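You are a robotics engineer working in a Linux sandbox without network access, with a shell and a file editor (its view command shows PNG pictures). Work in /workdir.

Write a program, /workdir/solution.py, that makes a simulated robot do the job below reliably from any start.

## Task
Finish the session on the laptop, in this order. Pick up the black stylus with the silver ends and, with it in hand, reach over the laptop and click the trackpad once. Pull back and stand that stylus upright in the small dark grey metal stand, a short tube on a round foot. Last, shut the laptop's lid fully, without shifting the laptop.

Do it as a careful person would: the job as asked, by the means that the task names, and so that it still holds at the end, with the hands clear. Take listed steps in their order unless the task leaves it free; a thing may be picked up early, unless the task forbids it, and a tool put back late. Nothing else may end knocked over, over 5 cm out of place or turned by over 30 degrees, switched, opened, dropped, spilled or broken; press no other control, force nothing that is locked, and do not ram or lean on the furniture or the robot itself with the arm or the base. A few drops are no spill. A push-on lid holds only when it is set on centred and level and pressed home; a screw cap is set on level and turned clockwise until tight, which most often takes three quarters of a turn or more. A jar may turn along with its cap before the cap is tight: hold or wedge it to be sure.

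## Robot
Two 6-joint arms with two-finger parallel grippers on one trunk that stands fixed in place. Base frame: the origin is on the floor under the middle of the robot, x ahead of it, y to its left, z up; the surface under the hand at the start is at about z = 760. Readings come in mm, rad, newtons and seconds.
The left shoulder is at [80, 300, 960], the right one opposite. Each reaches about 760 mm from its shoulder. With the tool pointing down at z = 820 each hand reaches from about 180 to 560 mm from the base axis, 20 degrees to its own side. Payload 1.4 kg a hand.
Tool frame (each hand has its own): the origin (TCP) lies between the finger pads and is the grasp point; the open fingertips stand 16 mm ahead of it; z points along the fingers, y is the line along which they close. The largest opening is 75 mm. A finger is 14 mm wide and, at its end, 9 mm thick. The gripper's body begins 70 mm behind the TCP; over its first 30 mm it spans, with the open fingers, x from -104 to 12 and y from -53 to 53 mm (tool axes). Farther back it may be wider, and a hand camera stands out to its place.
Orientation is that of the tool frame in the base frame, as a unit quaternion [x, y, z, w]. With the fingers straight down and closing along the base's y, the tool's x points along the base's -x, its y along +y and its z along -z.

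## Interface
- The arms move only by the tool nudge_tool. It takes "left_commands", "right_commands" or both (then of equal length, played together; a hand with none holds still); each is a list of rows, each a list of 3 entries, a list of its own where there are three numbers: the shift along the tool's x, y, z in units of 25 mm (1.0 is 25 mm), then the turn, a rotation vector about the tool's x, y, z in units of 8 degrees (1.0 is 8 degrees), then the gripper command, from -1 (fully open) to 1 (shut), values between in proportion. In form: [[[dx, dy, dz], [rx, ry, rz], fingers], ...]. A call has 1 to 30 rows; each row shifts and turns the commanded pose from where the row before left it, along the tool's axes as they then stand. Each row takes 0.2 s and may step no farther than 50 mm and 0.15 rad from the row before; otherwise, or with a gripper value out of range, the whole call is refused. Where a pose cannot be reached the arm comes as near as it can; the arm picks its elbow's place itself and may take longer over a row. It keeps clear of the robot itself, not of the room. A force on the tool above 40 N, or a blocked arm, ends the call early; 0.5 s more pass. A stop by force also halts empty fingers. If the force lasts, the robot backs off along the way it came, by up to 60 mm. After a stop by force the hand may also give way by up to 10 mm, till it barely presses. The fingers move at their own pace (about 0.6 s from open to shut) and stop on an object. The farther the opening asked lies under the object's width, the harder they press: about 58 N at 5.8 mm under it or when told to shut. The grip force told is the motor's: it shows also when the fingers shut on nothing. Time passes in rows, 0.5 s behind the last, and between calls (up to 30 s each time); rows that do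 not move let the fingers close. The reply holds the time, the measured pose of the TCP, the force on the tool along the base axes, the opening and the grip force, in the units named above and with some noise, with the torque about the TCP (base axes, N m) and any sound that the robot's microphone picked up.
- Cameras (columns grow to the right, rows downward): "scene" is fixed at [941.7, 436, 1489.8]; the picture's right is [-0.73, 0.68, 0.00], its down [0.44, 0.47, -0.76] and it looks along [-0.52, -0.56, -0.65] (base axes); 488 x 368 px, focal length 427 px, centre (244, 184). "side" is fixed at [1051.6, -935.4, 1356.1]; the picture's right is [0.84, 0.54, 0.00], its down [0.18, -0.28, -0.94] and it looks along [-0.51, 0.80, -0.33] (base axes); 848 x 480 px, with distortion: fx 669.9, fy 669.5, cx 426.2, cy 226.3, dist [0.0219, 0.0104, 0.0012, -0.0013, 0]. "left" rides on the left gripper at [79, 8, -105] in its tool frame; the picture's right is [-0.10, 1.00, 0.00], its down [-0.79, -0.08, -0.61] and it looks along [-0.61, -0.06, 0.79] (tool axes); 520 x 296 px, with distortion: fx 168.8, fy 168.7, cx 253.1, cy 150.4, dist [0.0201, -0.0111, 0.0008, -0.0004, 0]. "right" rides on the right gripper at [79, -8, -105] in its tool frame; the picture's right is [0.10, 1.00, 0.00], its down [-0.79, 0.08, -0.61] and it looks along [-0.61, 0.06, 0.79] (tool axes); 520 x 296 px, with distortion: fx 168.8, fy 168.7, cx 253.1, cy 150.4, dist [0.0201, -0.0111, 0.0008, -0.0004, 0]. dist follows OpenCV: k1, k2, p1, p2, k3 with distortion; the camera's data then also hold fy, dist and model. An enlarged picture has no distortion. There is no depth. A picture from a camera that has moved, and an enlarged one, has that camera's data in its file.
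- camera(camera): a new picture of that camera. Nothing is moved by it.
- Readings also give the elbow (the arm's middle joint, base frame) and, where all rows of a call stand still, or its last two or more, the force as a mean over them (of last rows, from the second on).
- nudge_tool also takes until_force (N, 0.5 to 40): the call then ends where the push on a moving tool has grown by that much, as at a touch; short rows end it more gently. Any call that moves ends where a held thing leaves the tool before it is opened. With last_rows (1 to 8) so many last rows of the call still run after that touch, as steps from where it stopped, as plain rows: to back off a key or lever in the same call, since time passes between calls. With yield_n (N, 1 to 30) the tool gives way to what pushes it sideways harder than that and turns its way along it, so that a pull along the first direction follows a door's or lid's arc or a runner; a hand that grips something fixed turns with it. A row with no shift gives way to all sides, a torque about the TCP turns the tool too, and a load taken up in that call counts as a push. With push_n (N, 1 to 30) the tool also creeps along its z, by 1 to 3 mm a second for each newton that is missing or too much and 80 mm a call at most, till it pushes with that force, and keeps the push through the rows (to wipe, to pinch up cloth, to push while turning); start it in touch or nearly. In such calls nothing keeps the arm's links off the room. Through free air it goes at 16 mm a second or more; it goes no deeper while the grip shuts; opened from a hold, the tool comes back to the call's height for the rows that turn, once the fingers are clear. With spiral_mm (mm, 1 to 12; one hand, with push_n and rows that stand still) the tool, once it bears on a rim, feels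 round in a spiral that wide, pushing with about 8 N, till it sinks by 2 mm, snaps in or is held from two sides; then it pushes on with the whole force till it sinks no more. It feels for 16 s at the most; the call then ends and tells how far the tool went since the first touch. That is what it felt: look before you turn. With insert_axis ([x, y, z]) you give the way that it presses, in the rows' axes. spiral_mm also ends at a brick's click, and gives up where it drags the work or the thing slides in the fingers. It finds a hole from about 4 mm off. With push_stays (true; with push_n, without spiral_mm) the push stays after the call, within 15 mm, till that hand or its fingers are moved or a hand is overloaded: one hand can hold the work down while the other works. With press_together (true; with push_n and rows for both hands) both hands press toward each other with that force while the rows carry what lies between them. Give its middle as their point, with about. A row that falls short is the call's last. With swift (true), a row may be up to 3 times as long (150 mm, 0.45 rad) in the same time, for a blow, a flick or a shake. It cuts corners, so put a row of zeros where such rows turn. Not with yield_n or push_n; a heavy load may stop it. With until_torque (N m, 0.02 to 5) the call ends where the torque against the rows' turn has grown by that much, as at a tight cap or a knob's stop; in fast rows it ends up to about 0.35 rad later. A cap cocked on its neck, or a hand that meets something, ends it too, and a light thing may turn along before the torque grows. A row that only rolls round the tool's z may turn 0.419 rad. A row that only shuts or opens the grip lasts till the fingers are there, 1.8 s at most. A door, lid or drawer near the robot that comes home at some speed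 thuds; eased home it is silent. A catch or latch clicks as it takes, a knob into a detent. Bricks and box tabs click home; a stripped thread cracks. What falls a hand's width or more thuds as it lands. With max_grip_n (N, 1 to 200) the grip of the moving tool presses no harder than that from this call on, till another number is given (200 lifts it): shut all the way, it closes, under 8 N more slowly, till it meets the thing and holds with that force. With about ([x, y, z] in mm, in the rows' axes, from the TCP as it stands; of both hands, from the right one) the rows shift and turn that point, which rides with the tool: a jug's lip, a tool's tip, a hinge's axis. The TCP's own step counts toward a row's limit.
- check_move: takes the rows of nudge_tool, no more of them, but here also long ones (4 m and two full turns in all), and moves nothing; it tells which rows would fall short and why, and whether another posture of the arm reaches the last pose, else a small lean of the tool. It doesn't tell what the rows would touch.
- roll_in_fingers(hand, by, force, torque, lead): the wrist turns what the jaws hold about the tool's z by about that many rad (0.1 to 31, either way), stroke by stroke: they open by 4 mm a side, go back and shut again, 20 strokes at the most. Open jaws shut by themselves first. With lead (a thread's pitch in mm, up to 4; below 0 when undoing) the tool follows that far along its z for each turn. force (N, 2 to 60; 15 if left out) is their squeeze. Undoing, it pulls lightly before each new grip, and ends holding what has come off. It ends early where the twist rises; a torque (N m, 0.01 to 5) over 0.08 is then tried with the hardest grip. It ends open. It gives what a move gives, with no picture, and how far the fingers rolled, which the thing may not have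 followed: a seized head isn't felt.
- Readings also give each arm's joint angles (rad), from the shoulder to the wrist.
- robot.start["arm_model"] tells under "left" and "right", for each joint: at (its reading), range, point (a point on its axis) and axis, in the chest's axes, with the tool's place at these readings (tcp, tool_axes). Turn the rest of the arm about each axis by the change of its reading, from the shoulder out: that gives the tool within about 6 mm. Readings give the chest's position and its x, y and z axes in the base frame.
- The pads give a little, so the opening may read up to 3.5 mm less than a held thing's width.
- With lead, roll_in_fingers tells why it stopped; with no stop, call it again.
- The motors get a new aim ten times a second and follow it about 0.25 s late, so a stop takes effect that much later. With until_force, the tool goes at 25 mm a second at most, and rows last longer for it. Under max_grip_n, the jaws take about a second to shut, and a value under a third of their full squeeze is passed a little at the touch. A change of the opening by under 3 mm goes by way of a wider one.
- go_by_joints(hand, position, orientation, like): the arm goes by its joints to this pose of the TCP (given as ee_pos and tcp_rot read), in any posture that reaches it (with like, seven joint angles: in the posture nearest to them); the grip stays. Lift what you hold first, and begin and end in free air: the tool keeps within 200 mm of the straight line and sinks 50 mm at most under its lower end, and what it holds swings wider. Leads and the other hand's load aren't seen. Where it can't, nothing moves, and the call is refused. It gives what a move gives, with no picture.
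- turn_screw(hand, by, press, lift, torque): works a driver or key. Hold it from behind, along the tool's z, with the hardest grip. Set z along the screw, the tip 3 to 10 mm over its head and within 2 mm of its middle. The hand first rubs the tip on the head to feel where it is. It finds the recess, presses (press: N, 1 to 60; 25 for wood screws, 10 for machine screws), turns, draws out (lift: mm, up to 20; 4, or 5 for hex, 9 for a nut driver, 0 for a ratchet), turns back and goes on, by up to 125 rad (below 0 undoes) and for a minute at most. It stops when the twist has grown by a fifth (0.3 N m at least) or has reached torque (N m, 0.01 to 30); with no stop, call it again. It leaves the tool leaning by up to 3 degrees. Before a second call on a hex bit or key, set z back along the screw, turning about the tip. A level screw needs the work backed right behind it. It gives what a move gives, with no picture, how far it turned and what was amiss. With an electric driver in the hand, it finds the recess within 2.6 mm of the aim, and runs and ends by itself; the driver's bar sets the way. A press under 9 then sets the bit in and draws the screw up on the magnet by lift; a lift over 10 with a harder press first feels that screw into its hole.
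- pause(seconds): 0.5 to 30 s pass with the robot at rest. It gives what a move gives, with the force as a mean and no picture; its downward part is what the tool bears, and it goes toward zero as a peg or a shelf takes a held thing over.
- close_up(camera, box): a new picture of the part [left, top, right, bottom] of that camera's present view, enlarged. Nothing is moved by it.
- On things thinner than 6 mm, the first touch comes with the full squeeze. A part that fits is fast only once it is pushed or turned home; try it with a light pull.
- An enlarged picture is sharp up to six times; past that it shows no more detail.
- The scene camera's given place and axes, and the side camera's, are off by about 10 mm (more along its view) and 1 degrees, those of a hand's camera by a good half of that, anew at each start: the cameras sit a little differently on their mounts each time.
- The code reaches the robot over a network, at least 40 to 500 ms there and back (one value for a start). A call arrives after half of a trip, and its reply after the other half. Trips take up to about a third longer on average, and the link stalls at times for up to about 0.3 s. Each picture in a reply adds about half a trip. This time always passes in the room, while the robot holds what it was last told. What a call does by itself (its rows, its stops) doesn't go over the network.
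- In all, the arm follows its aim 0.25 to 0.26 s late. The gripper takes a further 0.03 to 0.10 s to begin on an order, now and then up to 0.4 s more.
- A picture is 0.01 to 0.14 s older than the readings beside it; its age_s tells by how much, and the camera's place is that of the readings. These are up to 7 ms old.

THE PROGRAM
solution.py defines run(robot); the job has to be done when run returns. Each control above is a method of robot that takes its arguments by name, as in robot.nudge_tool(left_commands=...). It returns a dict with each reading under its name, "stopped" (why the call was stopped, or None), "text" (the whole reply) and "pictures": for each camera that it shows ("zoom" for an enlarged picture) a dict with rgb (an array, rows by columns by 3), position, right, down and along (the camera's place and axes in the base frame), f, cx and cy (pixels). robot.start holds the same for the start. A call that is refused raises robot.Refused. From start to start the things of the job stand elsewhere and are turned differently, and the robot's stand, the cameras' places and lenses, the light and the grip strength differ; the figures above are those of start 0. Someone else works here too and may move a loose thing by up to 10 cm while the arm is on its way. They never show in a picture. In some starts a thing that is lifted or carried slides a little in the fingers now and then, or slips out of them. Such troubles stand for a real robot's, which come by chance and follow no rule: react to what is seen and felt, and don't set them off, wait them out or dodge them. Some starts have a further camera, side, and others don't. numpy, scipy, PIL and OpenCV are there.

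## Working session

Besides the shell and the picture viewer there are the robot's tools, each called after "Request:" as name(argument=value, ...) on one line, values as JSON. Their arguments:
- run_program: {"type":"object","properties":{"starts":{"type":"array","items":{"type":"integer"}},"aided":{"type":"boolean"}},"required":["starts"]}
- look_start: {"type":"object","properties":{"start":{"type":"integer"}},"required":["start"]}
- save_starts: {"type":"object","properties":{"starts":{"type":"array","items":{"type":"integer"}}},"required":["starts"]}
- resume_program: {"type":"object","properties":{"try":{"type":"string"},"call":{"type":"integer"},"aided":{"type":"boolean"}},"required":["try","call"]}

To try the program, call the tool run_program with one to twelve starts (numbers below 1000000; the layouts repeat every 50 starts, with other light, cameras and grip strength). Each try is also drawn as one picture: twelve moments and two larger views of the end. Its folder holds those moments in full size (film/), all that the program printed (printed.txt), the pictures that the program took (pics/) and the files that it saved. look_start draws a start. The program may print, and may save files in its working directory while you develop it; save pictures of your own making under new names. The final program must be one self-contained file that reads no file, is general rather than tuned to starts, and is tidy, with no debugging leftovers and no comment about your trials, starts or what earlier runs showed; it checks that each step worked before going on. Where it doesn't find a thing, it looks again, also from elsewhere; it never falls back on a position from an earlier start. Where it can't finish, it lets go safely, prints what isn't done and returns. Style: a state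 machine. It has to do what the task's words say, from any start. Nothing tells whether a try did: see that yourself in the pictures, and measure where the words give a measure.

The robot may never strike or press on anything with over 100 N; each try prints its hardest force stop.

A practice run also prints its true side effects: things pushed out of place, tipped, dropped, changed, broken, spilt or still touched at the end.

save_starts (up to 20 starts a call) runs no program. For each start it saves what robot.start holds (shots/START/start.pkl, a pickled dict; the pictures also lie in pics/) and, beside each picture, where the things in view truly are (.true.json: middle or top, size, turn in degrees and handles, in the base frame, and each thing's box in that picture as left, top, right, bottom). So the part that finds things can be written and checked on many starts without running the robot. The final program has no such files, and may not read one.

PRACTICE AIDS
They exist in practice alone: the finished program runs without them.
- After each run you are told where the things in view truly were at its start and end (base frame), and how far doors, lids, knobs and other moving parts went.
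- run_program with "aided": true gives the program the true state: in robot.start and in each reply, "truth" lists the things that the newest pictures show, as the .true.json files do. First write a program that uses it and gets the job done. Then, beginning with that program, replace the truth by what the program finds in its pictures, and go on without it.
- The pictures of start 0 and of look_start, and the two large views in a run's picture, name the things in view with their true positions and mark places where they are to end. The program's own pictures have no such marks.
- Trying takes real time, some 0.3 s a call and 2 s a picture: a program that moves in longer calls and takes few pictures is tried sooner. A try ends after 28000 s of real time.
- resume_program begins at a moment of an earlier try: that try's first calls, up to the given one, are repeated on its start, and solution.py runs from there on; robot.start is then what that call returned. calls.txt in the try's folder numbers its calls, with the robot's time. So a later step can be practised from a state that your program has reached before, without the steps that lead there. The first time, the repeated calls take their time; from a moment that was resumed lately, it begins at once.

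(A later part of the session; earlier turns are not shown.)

```bash
cd /workdir; ls; wc -l src/*; cat build.sh tr.sh
```

```text
__pycache__
build.sh
dev
out
pics
runs
shots
solution.py
src
start0
tr.sh
   93 src/1_geometry.py
  202 src/2_vision.py
  219 src/3_things.py
  211 src/4_arm.py
  179 src/5_plan.py
  382 src/6_job.py
   78 src/9_dev.py
 1364 total
#!/bin/bash
cd /workdir
if [ "$1" = dev ]; then cat src/[1-6]_*.py src/9_dev.py > solution.py; else cat src/[1-6]_*.py | grep -v '# DEV' > solution.py; fi
(cat src/[1-6]_*.py; echo "def trace(*a): pass") > dev/lib.py
python3 -m py_compile solution.py && wc -l solution.py
#!/bin/bash
# tr.sh [n-th last run] [grep pattern]
d=$(ls -d /workdir/runs/* | tail -${1:-1} | head -1); echo $d; grep -E "${2:-.}" $d/trace.txt | cut -c1-200 | head -${3:-90}
```

```bash
cd /workdir; cat src/1_geometry.py src/2_vision.py
```

```text
"""Clicks the laptop's trackpad with the stylus, stands the stylus in its stand and shuts the lid.

The left hand works the stylus and the right hand the lid. The arms' readings are only roughly
true, so each thing is measured in the working hand's own camera just before it is touched, by
fitting its known outline to the edges in the picture. Lengths are in mm, angles in rad, and a
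pose is a 4 x 4 matrix in the base frame.
"""
import itertools
from collections import Counter, namedtuple

import cv2
import numpy as np
from scipy.ndimage import gaussian_filter1d, minimum_filter1d
from scipy.optimize import least_squares
from scipy.spatial.transform import Rotation

TABLE = 760.0
UP = np.array([0.0, 0.0, 1.0])
DEGREE = np.pi / 180


# ---------------------------------------------------------------- geometry

def unit(vector):
    return vector / np.linalg.norm(vector, axis=-1, keepdims=True)


def heading(yaw):
    return np.array([np.cos(yaw), np.sin(yaw), 0.0])


def yaw_of(vector):
    return np.arctan2(vector[1], vector[0])


def angle_between(a, b):
    return np.arccos(np.clip(unit(a) @ unit(b), -1, 1))


def rotation(vector):
    return cv2.Rodrigues(np.array(vector, float))[0]


def turn_of(matrix):
    return Rotation.from_matrix(matrix).as_rotvec()


def turn_onto(a, b):
    """The smallest rotation that takes direction a to direction b."""
    return rotation(unit(np.cross(a, b) + 1e-12) * angle_between(a, b))


def frame(axes, origin):
    pose = np.eye(4)
    pose[:3, :3], pose[:3, 3] = axes, origin
    return pose


def inverse(pose):
    return frame(pose[:3, :3].T, -pose[:3, :3].T @ pose[:3, 3])


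def apply(pose, points):
    return np.asarray(points, float) @ pose[:3, :3].T + pose[:3, 3]


def shifted(pose, shift):
    return frame(pose[:3, :3], pose[:3, 3] + shift)


def about(point, turn):
    return frame(turn, point - turn @ point)


def on_table(x, y, yaw=0.0):
    return frame(rotation(yaw * UP), [x, y, TABLE])


def pointing(yaw, pitch):
    """Tool axes with the fingers heading along yaw, pitched down, and the camera underneath."""
    z = np.cos(pitch) * heading(yaw) - np.sin(pitch) * UP
    y = np.cross(UP, heading(yaw))
    return np.column_stack([np.cross(y, z), y, z])


def corners(xs, ys, zs):
    return np.array(list(itertools.product(xs, ys, zs)), float)


def grid(xs, ys, step, height):
    return corners(np.arange(*xs, step), np.arange(*ys, step), [height])


# ---------------------------------------------------------------- pictures

DARK, BRIGHT, GREY, BLUE = range(4)


class View:
    """A picture and the pose of the camera that took it."""

    def __init__(self, picture, pose=None):
        self.rgb = np.asarray(picture["rgb"], np.float32)
        self.size = np.array(self.rgb.shape[1::-1])
        self.focal = np.array([picture["f"], picture.get("fy", picture["f"])], float)
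        self.centre = np.array([picture["cx"], picture["cy"]], float)
        self.dist = np.array(picture.get("dist", np.zeros(5)), float)
        self.pose = camera_pose(picture) if pose is None else pose
        self.hidden = np.zeros(self.rgb.shape[:2], np.float32)
        red, green, blue = np.moveaxis(self.rgb, 2, 0)
        light = np.sqrt(0.6 * red + 0.4 * green + 20)
        warmth = (red - blue) / (red + blue + 30)
        # One channel for each kind of edge; each rises from the thing's inside outward.
        self.channels = np.dstack([light / 8, -light / 8, 2 * warmth, -blue / 150])

    @property
    def eye(self):
        return self.pose[:3, 3]

    def project(self, points):
        local = apply(inverse(self.pose), points)
        xy = local[..., :2] / np.maximum(local[..., 2:], 1.0)
        x, y = xy[..., 0], xy[..., 1]
        k1, k2, p1, p2, _ = self.dist
        r2 = np.minimum(x * x + y * y, 3.5)
        gain = 1 + k1 * r2 + k2 * r2 * r2
        bent = np.stack([x * gain + 2 * p1 * x * y + p2 * (r2 + 2 * x * x),
                         y * gain + 2 * p2 * x * y + p1 * (r2 + 2 * y * y)], -1)
        return np.clip(bent * self.focal + self.centre, -2e4, 2e4)

    def scale(self, points):
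        """Pixels per millimetre at these points."""
        return self.focal[0] / np.maximum((points - self.eye) @ self.pose[:3, 2], 20.0)

    def sample(self, image, pixels, outside=0.0):
        flat = pixels.reshape(-1, 2).astype(np.float32) - 0.5
        grid = np.pad(flat, ((0, -len(flat) % 512), (0, 0))).reshape(-1, 512, 2)
        values = cv2.remap(image, grid, None, cv2.INTER_LINEAR,
                           borderMode=cv2.BORDER_CONSTANT, borderValue=(outside,) * 4)
        return values.reshape(-1, *image.shape[2:])[:len(flat)].reshape(pixels.shape[:-1] + image.shape[2:])

    def shows(self, pixels):
        return self.sample(self.hidden, pixels, 1.0) < 0.01

    def hide(self, points):
        """Marks the convex body with these corners as standing in the way."""
        hull = cv2.convexHull(np.round(self.project(points)).astype(np.int32))
        cv2.fillConvexPoly(self.hidden, hull, 1.0)


def camera_pose(picture):
    axes = np.column_stack([picture["right"], picture["down"], picture["along"]])
    return frame(Rotation.from_matrix(axes).as_matrix(), picture["position"])


def segment(start, end, outward, kind, count):
    """Edge samples along a line: rows of point, tangent, outward direction and kind."""
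    start, end = np.array(start, float), np.array(end, float)
    points = start + np.outer((np.arange(count) + 0.5) / count, end - start)
    return np.hstack([points, np.tile([*unit(end - start), *outward, kind], (count, 1))])


def arc(height, radius, angles, kind, sign=1.0):
    """Edge samples on a circle round the z axis; sign -1 puts the inside outermost."""
    radial = np.column_stack([np.cos(angles), np.sin(angles), 0 * angles])
    return np.column_stack([radius * radial + height * UP, np.cross(UP, radial),
                            sign * radial, np.full(len(angles), kind)])


def flanks(eye, low, high, kind, count):
    """The two outlines, seen from eye, of a cone between two (height, radius) rings."""
    slope = (high[1] - low[1]) / (high[0] - low[0])
    spread = np.arccos(np.clip((low[1] + slope * (eye[2] - low[0])) / np.hypot(*eye[:2]), -1, 1))
    sides = [heading(np.arctan2(eye[1], eye[0]) + sign * spread) for sign in (1, -1)]
    return np.vstack([segment(low[1] * side + low[0] * UP, high[1] * side + high[0] * UP, side, kind, count)
                      for side in sides])


def moved(edges, pose):
    return np.column_stack([apply(pose, edges[:, :3]), edges[:, 3:6] @ pose[:3, :3].T,
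                            edges[:, 6:9] @ pose[:3, :3].T, edges[:, 9]])


def search_edges(view, edges, reach):
    """Looks across each edge sample, reach mm either way, for the step in the picture.

    Returns which samples are in view, the pixels found, the normals and the steps' strengths.
    """
    points, kinds = edges[:, :3], edges[:, 9].astype(int)
    pixels = view.project(points)
    along = unit(view.project(points + 0.1 * edges[:, 3:6]) - pixels + 1e-9)
    normals = along[:, ::-1] * [1, -1]
    outward = view.project(points + 0.1 * edges[:, 6:9]) - pixels
    normals *= np.where(np.sum(outward * normals, 1) < 0, -1, 1)[:, None]
    span = np.clip(reach * view.scale(points), 1.5, 70.0)
    steps = np.arange(-int(span.max()) - 4, int(span.max()) + 4.1, 0.5)
    lines = pixels[:, None] + steps[:, None] * normals[:, None]
    profile = sum(view.sample(view.channels, lines + k * along[:, None]) for k in (-1.5, 0, 1.5)) / 3
    rise = 6 * gaussian_filter1d(profile[np.arange(len(points)), :, kinds], 2.0, axis=1, order=1)
    clear = minimum_filter1d(view.shows(lines).astype(np.uint8), 13, axis=1) > 0
    off = np.abs(steps) / span[:, None]
    best = np.argmax(np.where(clear & (off <= 1), rise * (1 - 0.4 * off ** 2), -9), axis=1)
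    best = np.clip(best, 1, len(steps) - 2)
    before, peak, after = (rise[np.arange(len(points)), best + k] for k in (-1, 0, 1))
    shift = np.clip(0.5 * (after - before) / np.maximum(2 * peak - before - after, 1e-6), -1, 1)
    found = pixels + (steps[best] + 0.5 * shift)[:, None] * normals
    return clear[:, len(steps) // 2], found, normals, np.clip(peak / 0.2 - 0.2, 0, 1)


class Fit:
    """Fits a rigid pose, and perhaps one more angle, to the edges that pictures show.

    outline(eye, angle) gives the thing's edge samples in its own frame. spread is how far the
    first guess may be off: shifts along the thing's axes, turns about them at the point pivot,
    then the angle. support is the share of the samples in view that came to lie on an edge.
    """

    def __init__(self, views, outline, pose, spread, reaches, angle=0.0, pivot=np.zeros(3)):
        spread = np.array(spread, float)
        state = np.zeros(len(spread))

        def placed(x):
            return pose @ shifted(about(pivot, rotation(x[3:6])), x[:3]), angle + x[6:].sum()

        for reach in reaches:
            eyes = [apply(inverse(placed(state)[0]), view.eye) for view in views]

            def edges(x):
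                where, opened = placed(x)
                return [moved(outline(eye, opened), where) for eye in eyes]

            first = edges(state)
            hits = [search_edges(view, e, reach) for view, e in zip(views, first)]
            seen = np.concatenate([hit[0] for hit in hits])
            strength = np.concatenate([hit[3] for hit in hits]) * seen
            scale = np.concatenate([view.scale(e[:, :3]) for view, e in zip(views, first)])

            def misses(x):
                return np.concatenate([np.sum((view.project(e[:, :3]) - hit[1]) * hit[2], 1)
                                       for view, e, hit in zip(views, edges(x), hits)])

            miss = misses(state)
            slopes = np.column_stack([(misses(state + 1e-3 * spread * axis) - miss) / 1e-3
                                      for axis in np.eye(len(spread))])
            step = np.zeros(len(spread))
            for width in (0.8, 0.5, 0.3, 0.25):
                tolerance = np.maximum(width * reach * scale, 0.7)
                weight = strength / (1 + ((miss + slopes @ step) / tolerance) ** 2) ** 2 / (2 * tolerance) ** 2
                step = -np.linalg.solve(slopes.T @ (weight[:, None] * slopes) + np.eye(len(spread)),
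                                        slopes.T @ (weight * miss) + state / spread)
            state = state + step * spread
        agrees = strength * (np.abs(misses(state)) < np.maximum(1.2, 0.3 * scale))
        self.pose, self.angle = placed(state)
        self.seen = seen.mean()
        self.support = agrees.sum() / max(seen.sum(), 1)
        self.dev = (views, first, hits, misses(state), strength)  # DEV

    def good(self, support=0.6, seen=0.5):
        return self.support >= support and self.seen >= seen


def contrast(view, points, outward, kinds, gap):
    """How well sets of edge samples (last axes: sample, xyz) lie on steps in the picture."""
    outer, inner = view.project(points + gap * outward), view.project(points - gap * outward)
    rise = view.sample(view.channels, outer) - view.sample(view.channels, inner)
    rise = np.clip(rise[..., np.arange(len(kinds)), kinds.astype(int)], -0.2, 0.5)
    shown = view.shows(outer) & view.shows(inner)
    return np.sum(rise * shown, -1) / np.maximum(shown.sum(-1), 0.5 * len(kinds))


def slide_onto(view, outline, pose, radius, turns=(0.0,), gap=1.2):
    """Slides and turns an outline across the picture to where it best covers the edges."""
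    edges = moved(outline(apply(inverse(pose), view.eye), 0.0), pose)
    middle = edges[:, :3].mean(0)
    sight = unit(middle - view.eye)
    across = unit(np.cross(sight, view.pose[:3, 1]))
    shifts = grid((-radius, radius), (-radius, radius), gap, 0) @ [across, np.cross(sight, across), sight]
    options = []
    for turn in turns:
        spin = about(middle, rotation(turn * sight))
        turned = moved(edges, spin)
        score = contrast(view, turned[:, :3] + shifts[:, None], turned[:, 6:9], turned[:, 9], gap)
        options.append((score.max(), shifted(spin @ pose, shifts[score.argmax()])))
    return max(options, key=lambda option: option[0])[1]


def best_apart(places, scores, floor, apart, count):
    """Indices of the best scores above floor whose places lie apart from each other."""
    scores, chosen = scores.copy(), []
    while len(chosen) < count and scores.size and scores.max() > floor:
        chosen.append(scores.argmax())
        scores[np.linalg.norm(places - places[chosen[-1]], axis=1) < apart] = -np.inf
    return chosen
```

```bash
cd /workdir; cat src/3_things.py
```

```text
# ---------------------------------------------------------------- the things

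# Laptop frame: origin on the table under the hinge's middle, x toward the back.
# Lid frame: origin on the hinge, the lid reaches along -x, z points out of its back.
DECK_FRONT, DECK_SLOPE, LAPTOP_HALF_WIDTH = -223.6, 0.029, 163.6
LID_LENGTH, LID_BACK, LID_OPEN = 224.0, 11.5, 96 * DEGREE
# Stylus frame: origin at the tip, z toward the cap.
STYLUS_LENGTH, STYLUS_RADIUS, BARREL = 122.0, 4.75, (15.9, 89.6)
# Stand frame: origin under the middle of the foot, z up.
STAND_HEIGHT, STAND_FLOOR, FOOT_RADIUS = 50.0, 8.0, 24.0
# Outline of the open left fingers as their camera sees it: (y, z) to (y, z), and outward.
FINGER_EDGES = [((-41.2, 16.0), (-46.3, -9.2), (-1, 0)), ((-40.5, 17.3), (-38.3, 16.2), (0, 1)),
                ((-37.7, 15.5), (-33.0, 2.0), (1, 0)), ((-32.2, -1.4), (-28.5, -21.3), (1, 0)),
                ((40.7, 15.6), (44.9, -9.1), (1, 0)), ((38.1, 16.2), (40.3, 17.1), (0, 1)),
                ((37.3, 15.1), (33.7, 0.6), (-1, 0)), ((33.2, -2.7), (29.8, -25.7), (-1, 0))]


def deck(x, y):
    return np.array([x, y, 13.5 + DECK_SLOPE * x])


TRACKPAD = deck(-171.0, 0.0)


def lid_frame(opened):
    return frame(rotation([0, opened - DECK_SLOPE, 0]), [0, 0, 9.0])


def laptop_outline(_eye, opened):
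    """The keyboard's, the deck's and the lit screen's borders."""
    base = [segment(deck(-122.5, -130), deck(-122.5, 130), (-1, 0, 0), DARK, 16),
            segment(deck(-14.8, -115), deck(-14.8, 115), (1, 0, 0), DARK, 10),
            segment(deck(DECK_FRONT, -150), deck(DECK_FRONT, 150), (-1, 0, 0), GREY, 14)]
    screen = [segment((-24.9, -140, 6.4), (-24.9, 140, 6.4), (1, 0, 0), BLUE, 16),
              segment((-203.6, -140, 6.4), (-203.6, 140, 6.4), (-1, 0, 0), BLUE, 16)]
    for side in (1, -1):
        rim = side * LAPTOP_HALF_WIDTH
        base += [segment(deck(-120, side * 138), deck(-30, side * 138), (0, side, 0), DARK, 7),
                 segment(deck(-205, rim), deck(-30, rim), (0, side, 0), GREY, 10)]
        screen += [segment((-30, side * 143.7, 6.4), (-190, side * 143.7, 6.4), (0, side, 0), BLUE, 12)]
    return np.vstack(base + [moved(np.vstack(screen), lid_frame(opened))])


def lid_outline(_eye, opened):
    """The rim of the lid, for when it is nearly shut."""
    rim = [segment((-LID_LENGTH, -140, 6), (-LID_LENGTH, 140, 6), (-1, 0, 0), GREY, 16),
           segment((0, -140, 9), (0, 140, 9), (1, 0, 0), GREY, 10)]
    rim += [segment((-205, side * LAPTOP_HALF_WIDTH, 6), (-20, side * LAPTOP_HALF_WIDTH, 6), (0, side, 0), GREY, 10)
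            for side in (1, -1)]
    return moved(np.vstack(rim), lid_frame(opened))


def stand_outline(eye, _angle=0.0):
    def angles(first, last, count):
        return yaw_of(eye) + np.linspace(first, last, count) * DEGREE

    # From low down, the ridge round the mouth hides the bore's near rim and the tube's far rim.
    low = eye[2] - STAND_HEIGHT < 0.7 * np.hypot(*eye[:2])
    ridge, bore, tube = (STAND_HEIGHT, 8.46), (48.6, 6.64), (48.6, 10.37)
    return np.vstack([
        flanks(eye, (22.0, 11.69), (47.0, 10.37), DARK, 12),
        arc(*bore, angles(110, 250, 10), DARK),
        arc(*ridge, angles(-32, 32, 6), DARK) if low else arc(*bore, angles(-70, 70, 6), DARK),
        arc(*tube, angles(-70, 70, 8), BRIGHT),
        arc(*(ridge if low else tube), angles(120, 240, 6), GREY),
        arc(0.0, FOOT_RADIUS, angles(-80, 80, 12), DARK),
        arc(5.0, FOOT_RADIUS, np.r_[angles(95, 130, 4), angles(-130, -95, 4)], GREY)])


def band(eye, height, radius, outward, kind, count=6):
    """The near part of a ring round the stylus, where its colour changes."""
    edges = arc(height, radius, yaw_of(eye) + np.linspace(-40, 40, count) * DEGREE, kind)
    edges[:, 6:9] = outward * UP
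    return edges


def barrel(eye, low, high, count):
    return flanks(eye, (low, STYLUS_RADIUS), (high, STYLUS_RADIUS), DARK, count)


def nib(eye):
    """The rubber tip, and the borders of the silver cone behind it."""
    sight = unit(eye - 3.0 * UP)
    side = unit(np.cross(UP, sight))
    angles = np.linspace(-70, 70, 7)[:, None] * DEGREE
    outward = np.cos(angles) * np.cross(side, sight) + np.sin(angles) * side
    dome = np.column_stack([3.0 * (UP + outward), np.cross(sight, outward), outward, np.full(7, DARK)])
    return np.vstack([dome, band(eye, 3.5, 3.0, 1, DARK, 4), band(eye, BARREL[0], STYLUS_RADIUS, -1, DARK, 8)])


def lying_outline(eye, _angle=0.0):
    end = band(eye * [-1, -1, 1] if eye[2] > STYLUS_LENGTH else eye, STYLUS_LENGTH, 4.8, 1, GREY)
    return np.vstack([nib(eye), barrel(eye, 19, 84, 14), band(eye, BARREL[1], STYLUS_RADIUS, 1, DARK),
                      flanks(eye, (92, 4.8), (118, 4.8), GREY, 3), end])


def held_outline(eye, _angle=0.0):
    return np.vstack([nib(eye), barrel(eye, 18, 48, 14)])


def standing_outline(eye, _angle=0.0):
    return np.vstack([barrel(eye, 50, 84, 12), band(eye, BARREL[1], STYLUS_RADIUS, 1, DARK)])


def finger_outline(mirror):
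    edges = np.vstack([segment((3.4, mirror * a[0], a[1]), (3.4, mirror * b[0], b[1]),
                               (0, mirror * out[0], out[1]), DARK, 6) for a, b, out in FINGER_EDGES])
    return lambda _eye, _angle: edges


def lying_stylus(middle, yaw):
    """The stylus's pose with its cap toward yaw."""
    z = heading(yaw)
    return frame(np.column_stack([UP, np.cross(z, UP), z]), middle - z * STYLUS_LENGTH / 2)


def middle_of(stylus):
    return apply(stylus, UP * STYLUS_LENGTH / 2)


def find_laptop(view):
    """Searches the table for the blue keys and screen; returns a good Fit or None."""
    red, _, blue = np.moveaxis(view.rgb, 2, 0)
    keys, screen = (cv2.GaussianBlur(mask.astype(np.float32), (0, 0), 3)
                    for mask in ((blue > red) & (blue < 130), (blue > red + 45) & (blue >= 130)))
    key_points = np.array([deck(x, y) for x in (-110, -70, -30) for y in (-120, -60, 0, 60, 120)])
    screen_points = apply(lid_frame(LID_OPEN), corners((-185, -115, -40), (-125, -60, 0, 60, 125), [6]))
    places = grid((400, 900), (-450, 350), 12, TABLE)
    options = []
    for yaw in np.arange(-40, 41, 10) * DEGREE:
        turn = rotation(yaw * UP)
        score = sum(view.sample(mask, view.project(places[:, None] + points @ turn.T)).mean(1)
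                    for mask, points in ((keys, key_points), (screen, screen_points)))
        options.append((score.max(), frame(turn, places[score.argmax()])))
    for score, guess in sorted(options, key=lambda option: -option[0])[:3]:
        if score > 0.4:
            rough = Fit([view], laptop_outline, guess, [40, 40, 25, 0.08, 0.08, 0.15], (45, 30, 20, 12),
                        LID_OPEN, deck(-80, 0))
            fit = fit_laptop(view, rough.pose, LID_OPEN, 0.2, (16, 10, 6, 3))
            if fit:
                return fit
    return None


def fit_laptop(view, guess, opened, swing, reaches=(20, 14, 9, 5, 3, 2)):
    fit = Fit([view], laptop_outline, guess, [15, 15, 15, 0.04, 0.04, 0.04, swing], reaches, opened, deck(-80, 0))
    return fit if fit.good(0.7, 0.35) else None


def stylus_guesses(view, places):
    """Poses of dark bars on these places that have a lighter, grey stretch at either end."""
    def probe(points):
        return view.sample(view.channels, view.project(points))

    places = places[view.shows(view.project(places))] + STYLUS_RADIUS * UP
    if not len(places):
        return []
    ring = np.array([13 * heading(yaw) for yaw in np.arange(8) * np.pi / 4])
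    darker = np.median(probe(places[:, None] + ring)[..., DARK], axis=1) - probe(places)[:, DARK]
    places = places[np.argsort(-darker)[:1200]]
    template = corners((-50, -38, -23, -8, 7, 22, 36, 45, 54), (0, -11, 11), [0])
    yaws = np.arange(0, 360, 5) * DEGREE
    scores = []
    for yaw in yaws:
        seen = probe(places[:, None] + template @ rotation(yaw * UP).T).reshape(len(places), 9, 3, 4)
        step = seen[:, :, 1:].min(2) - seen[:, :, 0]
        dark = np.clip(step[:, 1:6, DARK], -0.3, 0.5).mean(1)
        grey = np.clip(step[:, [0, 6, 7, 8], GREY], -0.1, 0.3).mean(1)
        light = seen[:, :, 0, DARK]
        lighter = np.clip(light[:, [0, 6, 7, 8]] - light[:, 1:6].mean(1, keepdims=True), -0.2, 0.4).mean(1)
        scores.append(dark + np.minimum(0.5 * (grey + lighter), dark))
    scores = np.array(scores)
    chosen = best_apart(places, scores.max(0), 0.3, 40, 3)
    return [lying_stylus(places[i], yaws[scores[:, i].argmax()]) for i in chosen]


def fit_lying_stylus(view, guess, slack):
    """Tries the stylus both ways round near the guess; returns a good Fit or None."""
    middle = UP * STYLUS_LENGTH / 2
    for pose in (guess, guess @ about(middle, rotation([np.pi, 0, 0]))):
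        pose = slide_onto(view, lying_outline, pose, slack, np.arange(-6, 7, 3) * DEGREE, 1.8)
        fit = Fit([view], lying_outline, pose, [10, 10, 10, 0.1, 0.06, 1e-4], (6, 4, 3, 2, 1.2, 0.8), pivot=middle)
        if fit.good(0.72, 0.6):
            return fit
    return None


def stand_guesses(view, places):
    """Poses on these places at which the stand's outline matches best."""
    places = places[view.shows(view.project(places + 35 * UP))]
    if not len(places):
        return []
    across = 19 * unit(np.cross(places - view.eye, UP))
    middle, left, right = (view.sample(view.channels, view.project(places + 35 * UP + side * across))[:, DARK]
                           for side in (0, 1, -1))
    places = places[np.argsort(middle - np.minimum(left, right))[:500]]
    edges = np.array([stand_outline(view.eye - place) for place in places])
    scores = contrast(view, edges[..., :3] + places[:, None], edges[..., 6:9], edges[0, :, 9], 3.0)
    return [on_table(*places[i, :2]) for i in best_apart(places, scores, 0.1, 30, 3)]


def fit_stand(view, guess, slack, lean=0.03):
    pose = slide_onto(view, stand_outline, guess, slack)
    fit = Fit([view], stand_outline, pose, [8, 8, 8, lean, lean, 1e-4], (3, 2, 1.5, 1, 0.7), pivot=UP * STAND_HEIGHT)
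    return fit if fit.good(0.62, 0.5) else None


def stands_in(view, stand):
    """Whether the view shows the stylus upright in the stand and down on its floor."""
    holder = fit_stand(view, stand, 18)
    if holder is None:
        return False
    guess = slide_onto(view, standing_outline, shifted(holder.pose, STAND_FLOOR * UP), 6)
    fit = Fit([view], standing_outline, guess, [2, 2, 5, 0.07, 0.07, 1e-4], (4, 3, 2, 1.2, 0.8), pivot=40 * UP)
    tip, cap = apply(inverse(holder.pose) @ fit.pose, [0 * UP, STYLUS_LENGTH * UP])
    trace(None, "standing", fit.support, fit.seen, tip, cap)  # DEV
    return fit.good(0.6, 0.6) and np.linalg.norm(tip - STAND_FLOOR * UP) < 12 and angle_between(cap - tip, UP) < 0.25
```

```bash
cd /workdir; cat src/4_arm.py src/5_plan.py
```

```text
# ---------------------------------------------------------------- the arms

WRIST = np.array([-44.0, 0.0, -166.4])
SHOULDER_OFFSET, UPPER_ARM, FOREARM, WRIST_LINK, ELBOW_BEND = 20.0, 264.0, 252.2, 73.9, 0.24
JOINTS_LOW = np.array([-2.5, -1.53, 0.4, -1.536, -1.536, -2.06])
JOINTS_HIGH = np.array([2.5, 2.05, 3.05, 1.536, 1.536, 2.06])
JOINT_STIFFNESS = np.array([80, 80, 80, 10, 10, 10]) * 1000.0
JOINT_PLAY = np.array([0.008, 0.02, 0.02, 0.025, 0.02, 0.02])
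FINGERTIP, WIDE_OPEN = 16.0, 75.0


class Setback(Exception):
    """A step did not work out; the state machine decides how to go on."""


def skeleton(joints, base):
    """The elbow, the fourth joint, the wrist's middle, the fifth joint's axis and the tool's pose."""
    out = heading(joints[0])
    side = np.array([-out[1], out[0], 0.0])

    def leaning(angle):
        return np.sin(angle) * out + np.cos(angle) * UP

    elbow = base + SHOULDER_OFFSET * out + UPPER_ARM * leaning(joints[1])
    fourth = elbow + FOREARM * leaning(joints[1] + joints[2] - ELBOW_BEND)
    link, fifth = leaning(joints[1:4].sum()), leaning(joints[1:4].sum() + np.pi / 2)
    wrist = fourth + WRIST_LINK * link
    z = np.cos(joints[4]) * link + np.sin(joints[4]) * side
    y = np.cos(joints[4]) * side - np.sin(joints[4]) * link
    cos, sin = np.cos(joints[5]), np.sin(joints[5])
    axes = np.column_stack([cos * fifth + sin * y, cos * y - sin * fifth, z])
    return elbow, fourth, wrist, fifth, frame(axes, wrist - axes @ WRIST)


def tool_pose(joints, base):
    return skeleton(joints, base)[-1]


def solve_joints(pose, base):
    """Joint angles, elbow up, for this tool pose; out of reach, the elbow comes out straight."""
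    wrist, x, z = apply(pose, WRIST) - base, pose[:3, 0], pose[:3, 2]
    out = heading(yaw_of(wrist))
    side = np.array([-out[1], out[0], 0.0])
    pitch, swing = np.arctan2(z @ out, z[2]) % (2 * np.pi), np.arcsin(np.clip(z @ side, -1, 1))
    link, fifth = np.sin(pitch) * out + np.cos(pitch) * UP, np.cos(pitch) * out - np.sin(pitch) * UP
    roll = np.arctan2(x @ (np.cos(swing) * side - np.sin(swing) * link), x @ fifth)
    fourth = wrist - WRIST_LINK * link - SHOULDER_OFFSET * out
    bend = np.arccos(np.clip((fourth @ fourth - UPPER_ARM ** 2 - FOREARM ** 2) / (2 * UPPER_ARM * FOREARM), -1, 1))
    shoulder = (np.arctan2(fourth @ out, fourth[2])
                - np.arctan2(FOREARM * np.sin(bend), UPPER_ARM + FOREARM * np.cos(bend)))
    return np.array([yaw_of(wrist), shoulder, bend + ELBOW_BEND, pitch - shoulder - bend - ELBOW_BEND, swing, roll])


class Arm:
    """One arm with its gripper and camera. Its poses are corrected for the joints' offsets."""

    def __init__(self, robot, side):
        self.robot, self.side = robot, side
        points = np.array(robot.start["arm_model"][side]["point"]) + robot.start["chest position"]
        self.base = np.array([points[0, 0], points[0, 1], points[1, 2]])
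        self.offsets = np.zeros(6)
        self.take(robot.start)
        self.aim = self.read_joints
        self.mount = inverse(self.pose) @ camera_pose(robot.start["pictures"][side])
        self.lens = robot.start["pictures"][side]
        self.grip = -1.0
        self.clicks = 0

    def take(self, reply):
        """Takes over this arm's readings from a reply."""
        turn, place, opening, force = (np.array(reply[f"{self.side}_{name}"], float)
                                       for name in ("tcp_rot", "ee_pos", "opening", "contact_force"))
        self.read_joints = self.solve(frame(Rotation.from_quat(turn).as_matrix(), place))
        self.opening, self.force = float(opening), force

    @property
    def joints(self):
        return self.read_joints + self.offsets

    @property
    def pose(self):
        return tool_pose(self.joints, self.base)

    def solve(self, pose):
        return solve_joints(pose, self.base)

    def leeway(self, pose):
        """How far the joint nearest to its limit stays from it at this pose."""
        joints = self.solve(pose) - self.offsets
        return min(np.min(joints - JOINTS_LOW), np.min(JOINTS_HIGH - joints))

    # Motion. The joints are soft, so the aim (what they are told) differs from where they are.

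    def follow(self, path, step, loaded=False):
        """Leads the aim through these joint vectors, by at most step mm a row.

        In free air the next move is reckoned from where the arm has got to. Under load it is
        reckoned from the aim, so that the push is known and can be taken back.
        """
        rows, here = [], tool_pose(self.aim, self.base)
        before = self.aim, self.read_joints  # DEV
        for joints in path:
            start, goal = self.aim, np.clip(joints - self.offsets, JOINTS_LOW - 0.05, JOINTS_HIGH)
            for count in itertools.count(1):
                poses = [here] + [tool_pose(start + (goal - start) * (k + 1) / count, self.base) for k in range(count)]
                moves = [inverse(a) @ b for a, b in zip(poses, poses[1:])]
                if all(np.linalg.norm(move[:3, 3]) <= step and np.trace(move[:3, :3]) >= 1 + 2 * np.cos(0.12)
                       for move in moves):
                    break
            rows += [[(move[:3, 3] / 25).tolist(), (turn_of(move[:3, :3]) / (8 * DEGREE)).tolist(), self.grip]
                     for move in moves]
            self.aim, here = goal, poses[-1]
        for first in range(0, len(rows), 30):
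            reply = self.robot.nudge_tool(**{f"{self.side}_commands": rows[first:first + 30]})
            self.take(reply)
            self.clicks += any("heard" in line and "click" in line for line in reply["text"].splitlines())
            if reply["stopped"]:
                self.aim = self.read_joints
                raise Setback(reply["stopped"])
        trace(None, "moved", self.side, self.aim - before[0], self.read_joints - before[1], len(path), loaded)  # DEV
        if not loaded:
            self.aim = self.read_joints

    def straight(self, target, step=15, loaded=False):
        start = self.pose
        shift, turn = target[:3, 3] - start[:3, 3], turn_of(target[:3, :3] @ start[:3, :3].T)
        count = int(max(np.linalg.norm(shift) / step, np.linalg.norm(turn) / 0.1)) + 1
        poses = [frame(rotation(turn * part) @ start[:3, :3], start[:3, 3] + shift * part)
                 for part in np.arange(1, count + 1) / count]
        self.follow([self.solve(pose) for pose in poses], 1.5 * step, loaded)

    def settle(self, target, within, point, tries=3):
        """Comes down onto target until this point of the tool is that near to its place.

        Each try starts from above, so that the joints' friction holds them back as it will in the
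        downward move that follows.
        """
        goal = self.solve(target)
        back = self.solve(shifted(target, 12 * UP)) - goal
        for _ in range(tries):
            self.follow([goal + np.copysign(np.maximum(np.abs(back), JOINT_PLAY), back), goal], 6)
            trace(None, "settle", apply(self.pose, point) - apply(target, point), (self.joints - goal) / DEGREE * 10)  # DEV
            if np.linalg.norm(apply(self.pose, point) - apply(target, point)) < within:
                break

    def deflection(self, joints, point, force):
        """How far the aim must lie beyond these joint angles for a tool point to exert this force."""
        place = apply(tool_pose(joints, self.base), point)
        levers = np.array([apply(tool_pose(joints + 1e-4 * axis, self.base), point) - place for axis in np.eye(6)])
        return levers @ force / 1e-4 / JOINT_STIFFNESS

    def fingers(self, opening, loaded=False):
        self.grip = float(1 - 2 * opening / WIDE_OPEN)
        self.follow([self.aim + self.offsets] * 4, 1, loaded)

    # Seeing.

    def view_of(self, picture, mask=True):
        pose, half = self.pose, self.opening / 2
        view = View(picture, pose @ self.mount)
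        if mask:
            for side in (1, -1):
                tip = corners((-6, 7), (side * (half - 1), side * (half + 6)), [FINGERTIP + 2])
                root = corners((-45, 12), (side * (half - 1), side * (half + 30)), [-48])
                view.hide(apply(pose, np.vstack([tip, root])))
            view.hide(apply(pose, corners((-104, 12), (-half - 40, half + 40), (-100, -48))))
        return view

    def look(self, points=None, mask=True):
        """A new picture: the whole view, or a close-up that takes in these points."""
        if points is None:
            picture = self.robot.camera(camera=self.side)["pictures"][self.side]
        else:
            whole = self.view_of(self.lens, mask=False)
            pixels = whole.project(points)
            low, high = np.clip(pixels.min(0), 0, whole.size), np.clip(pixels.max(0), 0, whole.size)
            half = whole.size / 2 * np.clip(np.max((high - low) / whole.size), 1 / 6, 0.98)
            middle = np.clip((low + high) / 2, half, whole.size - half)
            box = np.round(np.r_[middle - half, middle + half]).astype(int).tolist()
            picture = self.robot.close_up(camera=self.side, box=box)["pictures"]["zoom"]
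        return self.view_of(picture, mask)

    def calibrate_mount(self):
        """Finds how the camera sits on the hand from the open fingers; tells whether it did."""
        outline, pose = finger_outline(1 if self.side == "left" else -1), self.pose
        view = self.look(apply(pose, corners([0], (-62, 62), (-35, 38))), mask=False)
        fit = Fit([view], outline, slide_onto(view, outline, pose, 16, gap=2.0),
                  [7, 7, 7, 0.01, 0.01, 0.01], (5, 4, 3, 2, 1, 0.7))
        if fit.good(0.55, 0.7):
            self.mount = inverse(fit.pose) @ view.pose
        trace(None, "mount", fit.support, fit.seen, self.mount[:3, 3])  # DEV
        return fit.good(0.55, 0.7)

    def calibrate_joints(self, sightings):
        """Finds the joints' offsets that make the laptop lie level and in one place in all sightings.

        A sighting is the joint readings and the laptop's pose in the camera. Returns its true pose.
        """
        def misses(x):
            errors = [inverse(on_table(*x[6:])) @ tool_pose(joints + x[:6], self.base) @ self.mount @ seen
                      for joints, seen in sightings]
            return np.concatenate([x[:6] / [0.001, 0.01, 0.01, 0.05, 0.05, 0.05]]
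                                  + [np.r_[error[:3, 3] / 4, turn_of(error[:3, :3]) / 0.008] for error in errors])

        rough = tool_pose(sightings[0][0], self.base) @ self.mount @ sightings[0][1]
        x = least_squares(misses, np.r_[np.zeros(6), rough[:2, 3], yaw_of(rough[:3, 0])],
                          x_scale=[0.01] * 6 + [5, 5, 0.01]).x
        self.offsets = x[:6]
        return on_table(*x[6:])


# ---------------------------------------------------------------- planning

DECK_BOX = ((DECK_FRONT, -LAPTOP_HALF_WIDTH, -20), (12, LAPTOP_HALF_WIDTH, 13))
LID_BOX = ((-LID_LENGTH, -LAPTOP_HALF_WIDTH, 3), (0, LAPTOP_HALF_WIDTH, LID_BACK))
# The stylus is pinched PINCH ahead of the TCP and GRIP_PLACE from its tip. For the work the
# fingers lean toward the tip, so that the camera clears the table when the stylus is upright.
PINCH, GRIP_PLACE, WORK_LEAN, PICK_OPENING = 11.0, 64.0, 23 * DEGREE, 34.0
HOOK_OVERLAP, HOOK_SIDEWAYS = 38.0, -70.0


def box_distance(points, low, high):
    return np.linalg.norm(points - np.clip(points, low, high), axis=-1)


class Desk:
    """Where the things are believed to be; None stands for not known."""

    def __init__(self):
        self.laptop = self.stand = self.stylus = None
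        self.opened = LID_OPEN
        self.stand_top = STAND_HEIGHT

    @property
    def lid(self):
        return self.laptop @ lid_frame(self.opened)

    def distance(self, points):
        """How far each point is from the laptop and the stand."""
        gaps = [np.full(len(points), np.inf)]
        if self.laptop is not None:
            gaps += [box_distance(apply(inverse(self.laptop), points), *DECK_BOX),
                     box_distance(apply(inverse(self.lid), points), *LID_BOX)]
        if self.stand is not None:
            x, y, z = apply(inverse(self.stand), points).T
            section = np.column_stack([np.hypot(x, y), z])
            gaps += [box_distance(section, (0, -20), size) for size in ((FOOT_RADIUS, 12), (12, self.stand_top))]
        return np.min(gaps, axis=0)


def clearance(arm, desk, joints, opening):
    """The least gap between the arm, taken as a set of balls, and what is on the desk."""
    elbow, fourth, wrist, fifth, pose = skeleton(joints, arm.base)
    fingers = [(x, side * (opening / 2 + y), z, radius)
               for x, y, z, radius in ((0, 3, 10, 7), (-1, 5, -4, 9), (-8, 9, -22, 12), (-20, 14, -44, 18))
               for side in (1, -1)]
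    body = [(x, y, -80, 22) for x in (-84, -46, -8) for y in (-34, 0, 34)]
    hand = np.array(fingers + body + [(82, 0, -110, 22), (35, 0, -125, 20), (-44, 0, -125, 36)])
    links = [wrist - 35 * fifth, wrist + 35 * fifth] + [fourth + part * (elbow - fourth) for part in (0, 0.3, 0.6)]
    centres = np.vstack([apply(pose, hand[:, :3]), links])
    radii = np.r_[hand[:, 3], np.full(len(links), 38)]
    over_table = (centres[:, 2] - TABLE - radii)[len(fingers):]
    return min(np.min(desk.distance(centres) - radii), over_table.min())


def comfort(arm, desk, poses, opening):
    """From 1 where the arm has ample room at all of these poses, down to 0 where it has none."""
    leeway = min(arm.leeway(pose) for pose in poses) / 0.25
    if leeway <= 0:
        return 0.0
    return min(1.0, leeway, *(clearance(arm, desk, arm.solve(pose), opening) / 18 for pose in poses))


def easiest(options, rate, floor=0.25):
    """Of (cost, option) pairs, the option whose rating less its cost is best; None if none will do."""
    best, best_score = None, -np.inf
    for cost, option in sorted(options, key=lambda pair: pair[0]):
        if 1 - cost <= best_score:
            break
        rating = rate(option)
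        if rating > floor and rating - cost > best_score:
            best, best_score = option, rating - cost
    return best


def rest_pose(arm):
    """The hand drawn back and up on its own side."""
    side = np.sign(arm.base[1])
    return frame(pointing(0.1 * side, 65 * DEGREE), arm.base + [260, 40 * side, 70])


def route(arm, desk, target, load=()):
    """Joint vectors that lead to target clear of the desk; load lists points held in the tool."""
    def room(joints):
        gap = clearance(arm, desk, joints, arm.opening)
        points = apply(tool_pose(joints, arm.base), np.vstack([FINGERTIP * UP, *load]))
        return min(gap, desk.distance(points).min() - 5, points[:, 2].min() - TABLE)

    start, goal = arm.joints, arm.solve(target)
    rise, drop = (arm.solve(shifted(pose, 70 * UP)) for pose in (arm.pose, target))
    rest = arm.solve(rest_pose(arm))
    needed = min(30, room(start), room(goal)) - 4
    for way in ([], [drop], [rise, drop], [rest], [rise, rest, drop]):
        stops = [start, *way, goal]
        if all(room(a + (b - a) * part) > needed for a, b in zip(stops, stops[1:]) for part in np.linspace(0, 1, 16)):
            return stops[1:]
    raise Setback("there is no clear way")


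def hold(facing, lean, roll=0.0, place=GRIP_PLACE):
    """The tool's pose in the lying stylus's frame; facing 1 has the camera on the tip's side."""
    axes = np.array([[0, 0, -1], [0, -facing, 0], [-facing, 0, 0]]) @ rotation([roll, 0, 0]) @ rotation([0, lean, 0])
    return frame(axes, place * UP - PINCH * axes[:, 2])


WORK_HOLDS = [(abs(more) / 15, hold(1, WORK_LEAN + more * DEGREE)) for more in (0, -2, 3)]
FETCH_HOLDS = [(abs(lean) / 120 + abs(roll) / 25 + abs(place - 62) / 80, hold(facing, lean * DEGREE, roll * DEGREE, place))
               for facing in (1, -1) for lean in (22, 12, 0, -12, -24, -34, -42)
               for roll in (0, 10, -10, 18, -18) for place in (62, 40)]


def above(grasp, height):
    """The pose from which the hand comes down to a grasp."""
    way = UP - grasp[:3, 2] if grasp[2, 0] < 0 else UP
    return shifted(grasp, height * way / way[2])


def grasp_comfort(arm, desk, stylus, tool):
    grasp = stylus @ tool
    return comfort(arm, desk, [grasp, above(grasp, 30), above(grasp, 65)], PICK_OPENING)


def choose_hold(arm, desk, holds):
    return easiest(holds, lambda tool: grasp_comfort(arm, desk, desk.stylus, tool))


def choose_spot(arm, desk, tool):
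    """Where to lay the stylus, held as tool says, so that it can be taken up for the work."""
    def rate(stylus):
        room = desk.distance(apply(stylus, np.outer((0, 0.5, 1), STYLUS_LENGTH * UP))).min() / 60
        for option in (WORK_HOLDS[0][1], tool):
            room = min(room, grasp_comfort(arm, desk, stylus, option)) if room > 0 else 0
        return room

    places = apply(desk.laptop, grid((DECK_FRONT - 45, -60), (LAPTOP_HALF_WIDTH + 70, LAPTOP_HALF_WIDTH + 280), 35, 0))
    places[:, 2] = TABLE + STYLUS_RADIUS
    options = [(np.linalg.norm(place - middle_of(desk.stylus)) / 2000
                + abs((yaw - yaw_of(place - arm.base) + np.pi) % (2 * np.pi) - np.pi) / 20, lying_stylus(place, yaw))
               for place in places for yaw in np.arange(-180, 180, 15) * DEGREE]
    return easiest(options, rate)


def upright(held, tip, yaw):
    """The tool's pose that has the held stylus upright with its tip at this point."""
    axes = pointing(yaw, WORK_LEAN)
    axes = turn_onto(axes @ held[:3, 2], UP) @ axes
    return frame(axes, tip - axes @ held[:3, 3])


def choose_heading(arm, desk, held, tip, rise):
    """From which side the hand best brings the upright stylus's tip down to this point."""
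    straight_out = yaw_of(tip - arm.base)
    options = [(abs(turn) / 100, straight_out + turn * DEGREE) for turn in range(-40, 41, 8)]
    return easiest(options, lambda yaw: comfort(arm, desk, [upright(held, tip + height * UP, yaw)
                                                            for height in (0, rise / 2, rise)], 2 * STYLUS_RADIUS), 0.15)


def stand_viewpoints(arm, desk):
    """Poses from which the camera looks past the open fingers at the stand and what stands in it."""
    middle = apply(desk.stand, 60 * UP)
    for pitch, turn in ((55, 0), (45, -20), (45, 20), (30, 0)):
        axes = pointing(yaw_of(middle - arm.base) + turn * DEGREE, pitch * DEGREE)
        pose = frame(axes, middle - axes @ (15, 0, 135))
        if comfort(arm, desk, [pose], WIDE_OPEN) > 0.4:
            yield pose


def hook(arm, desk, opened, lift=0.0):
    """The tool's pose, as steep as the arm can reach, with the shut fingers laid over the lid's edge."""
    lid = desk.laptop @ lid_frame(opened)
    edge, inward = apply(lid, (-LID_LENGTH, HOOK_SIDEWAYS, LID_BACK)), lid[:3, 0]
    for pitch in np.arange(70, 10, -1.5) * DEGREE:
        axes = pointing((yaw_of(edge - arm.base) + yaw_of(desk.laptop[:3, 0])) / 2, pitch)
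        tip = edge + HOOK_OVERLAP * (axes[:, 2] if pitch < opened else inward) + lift * UP
        pose = frame(axes, tip - axes @ (5, 0, FINGERTIP))
        if arm.solve(pose)[2] > 0.7 and arm.leeway(pose) > 0.15:
            return pose
    raise Setback("the lid's edge is out of reach")
```

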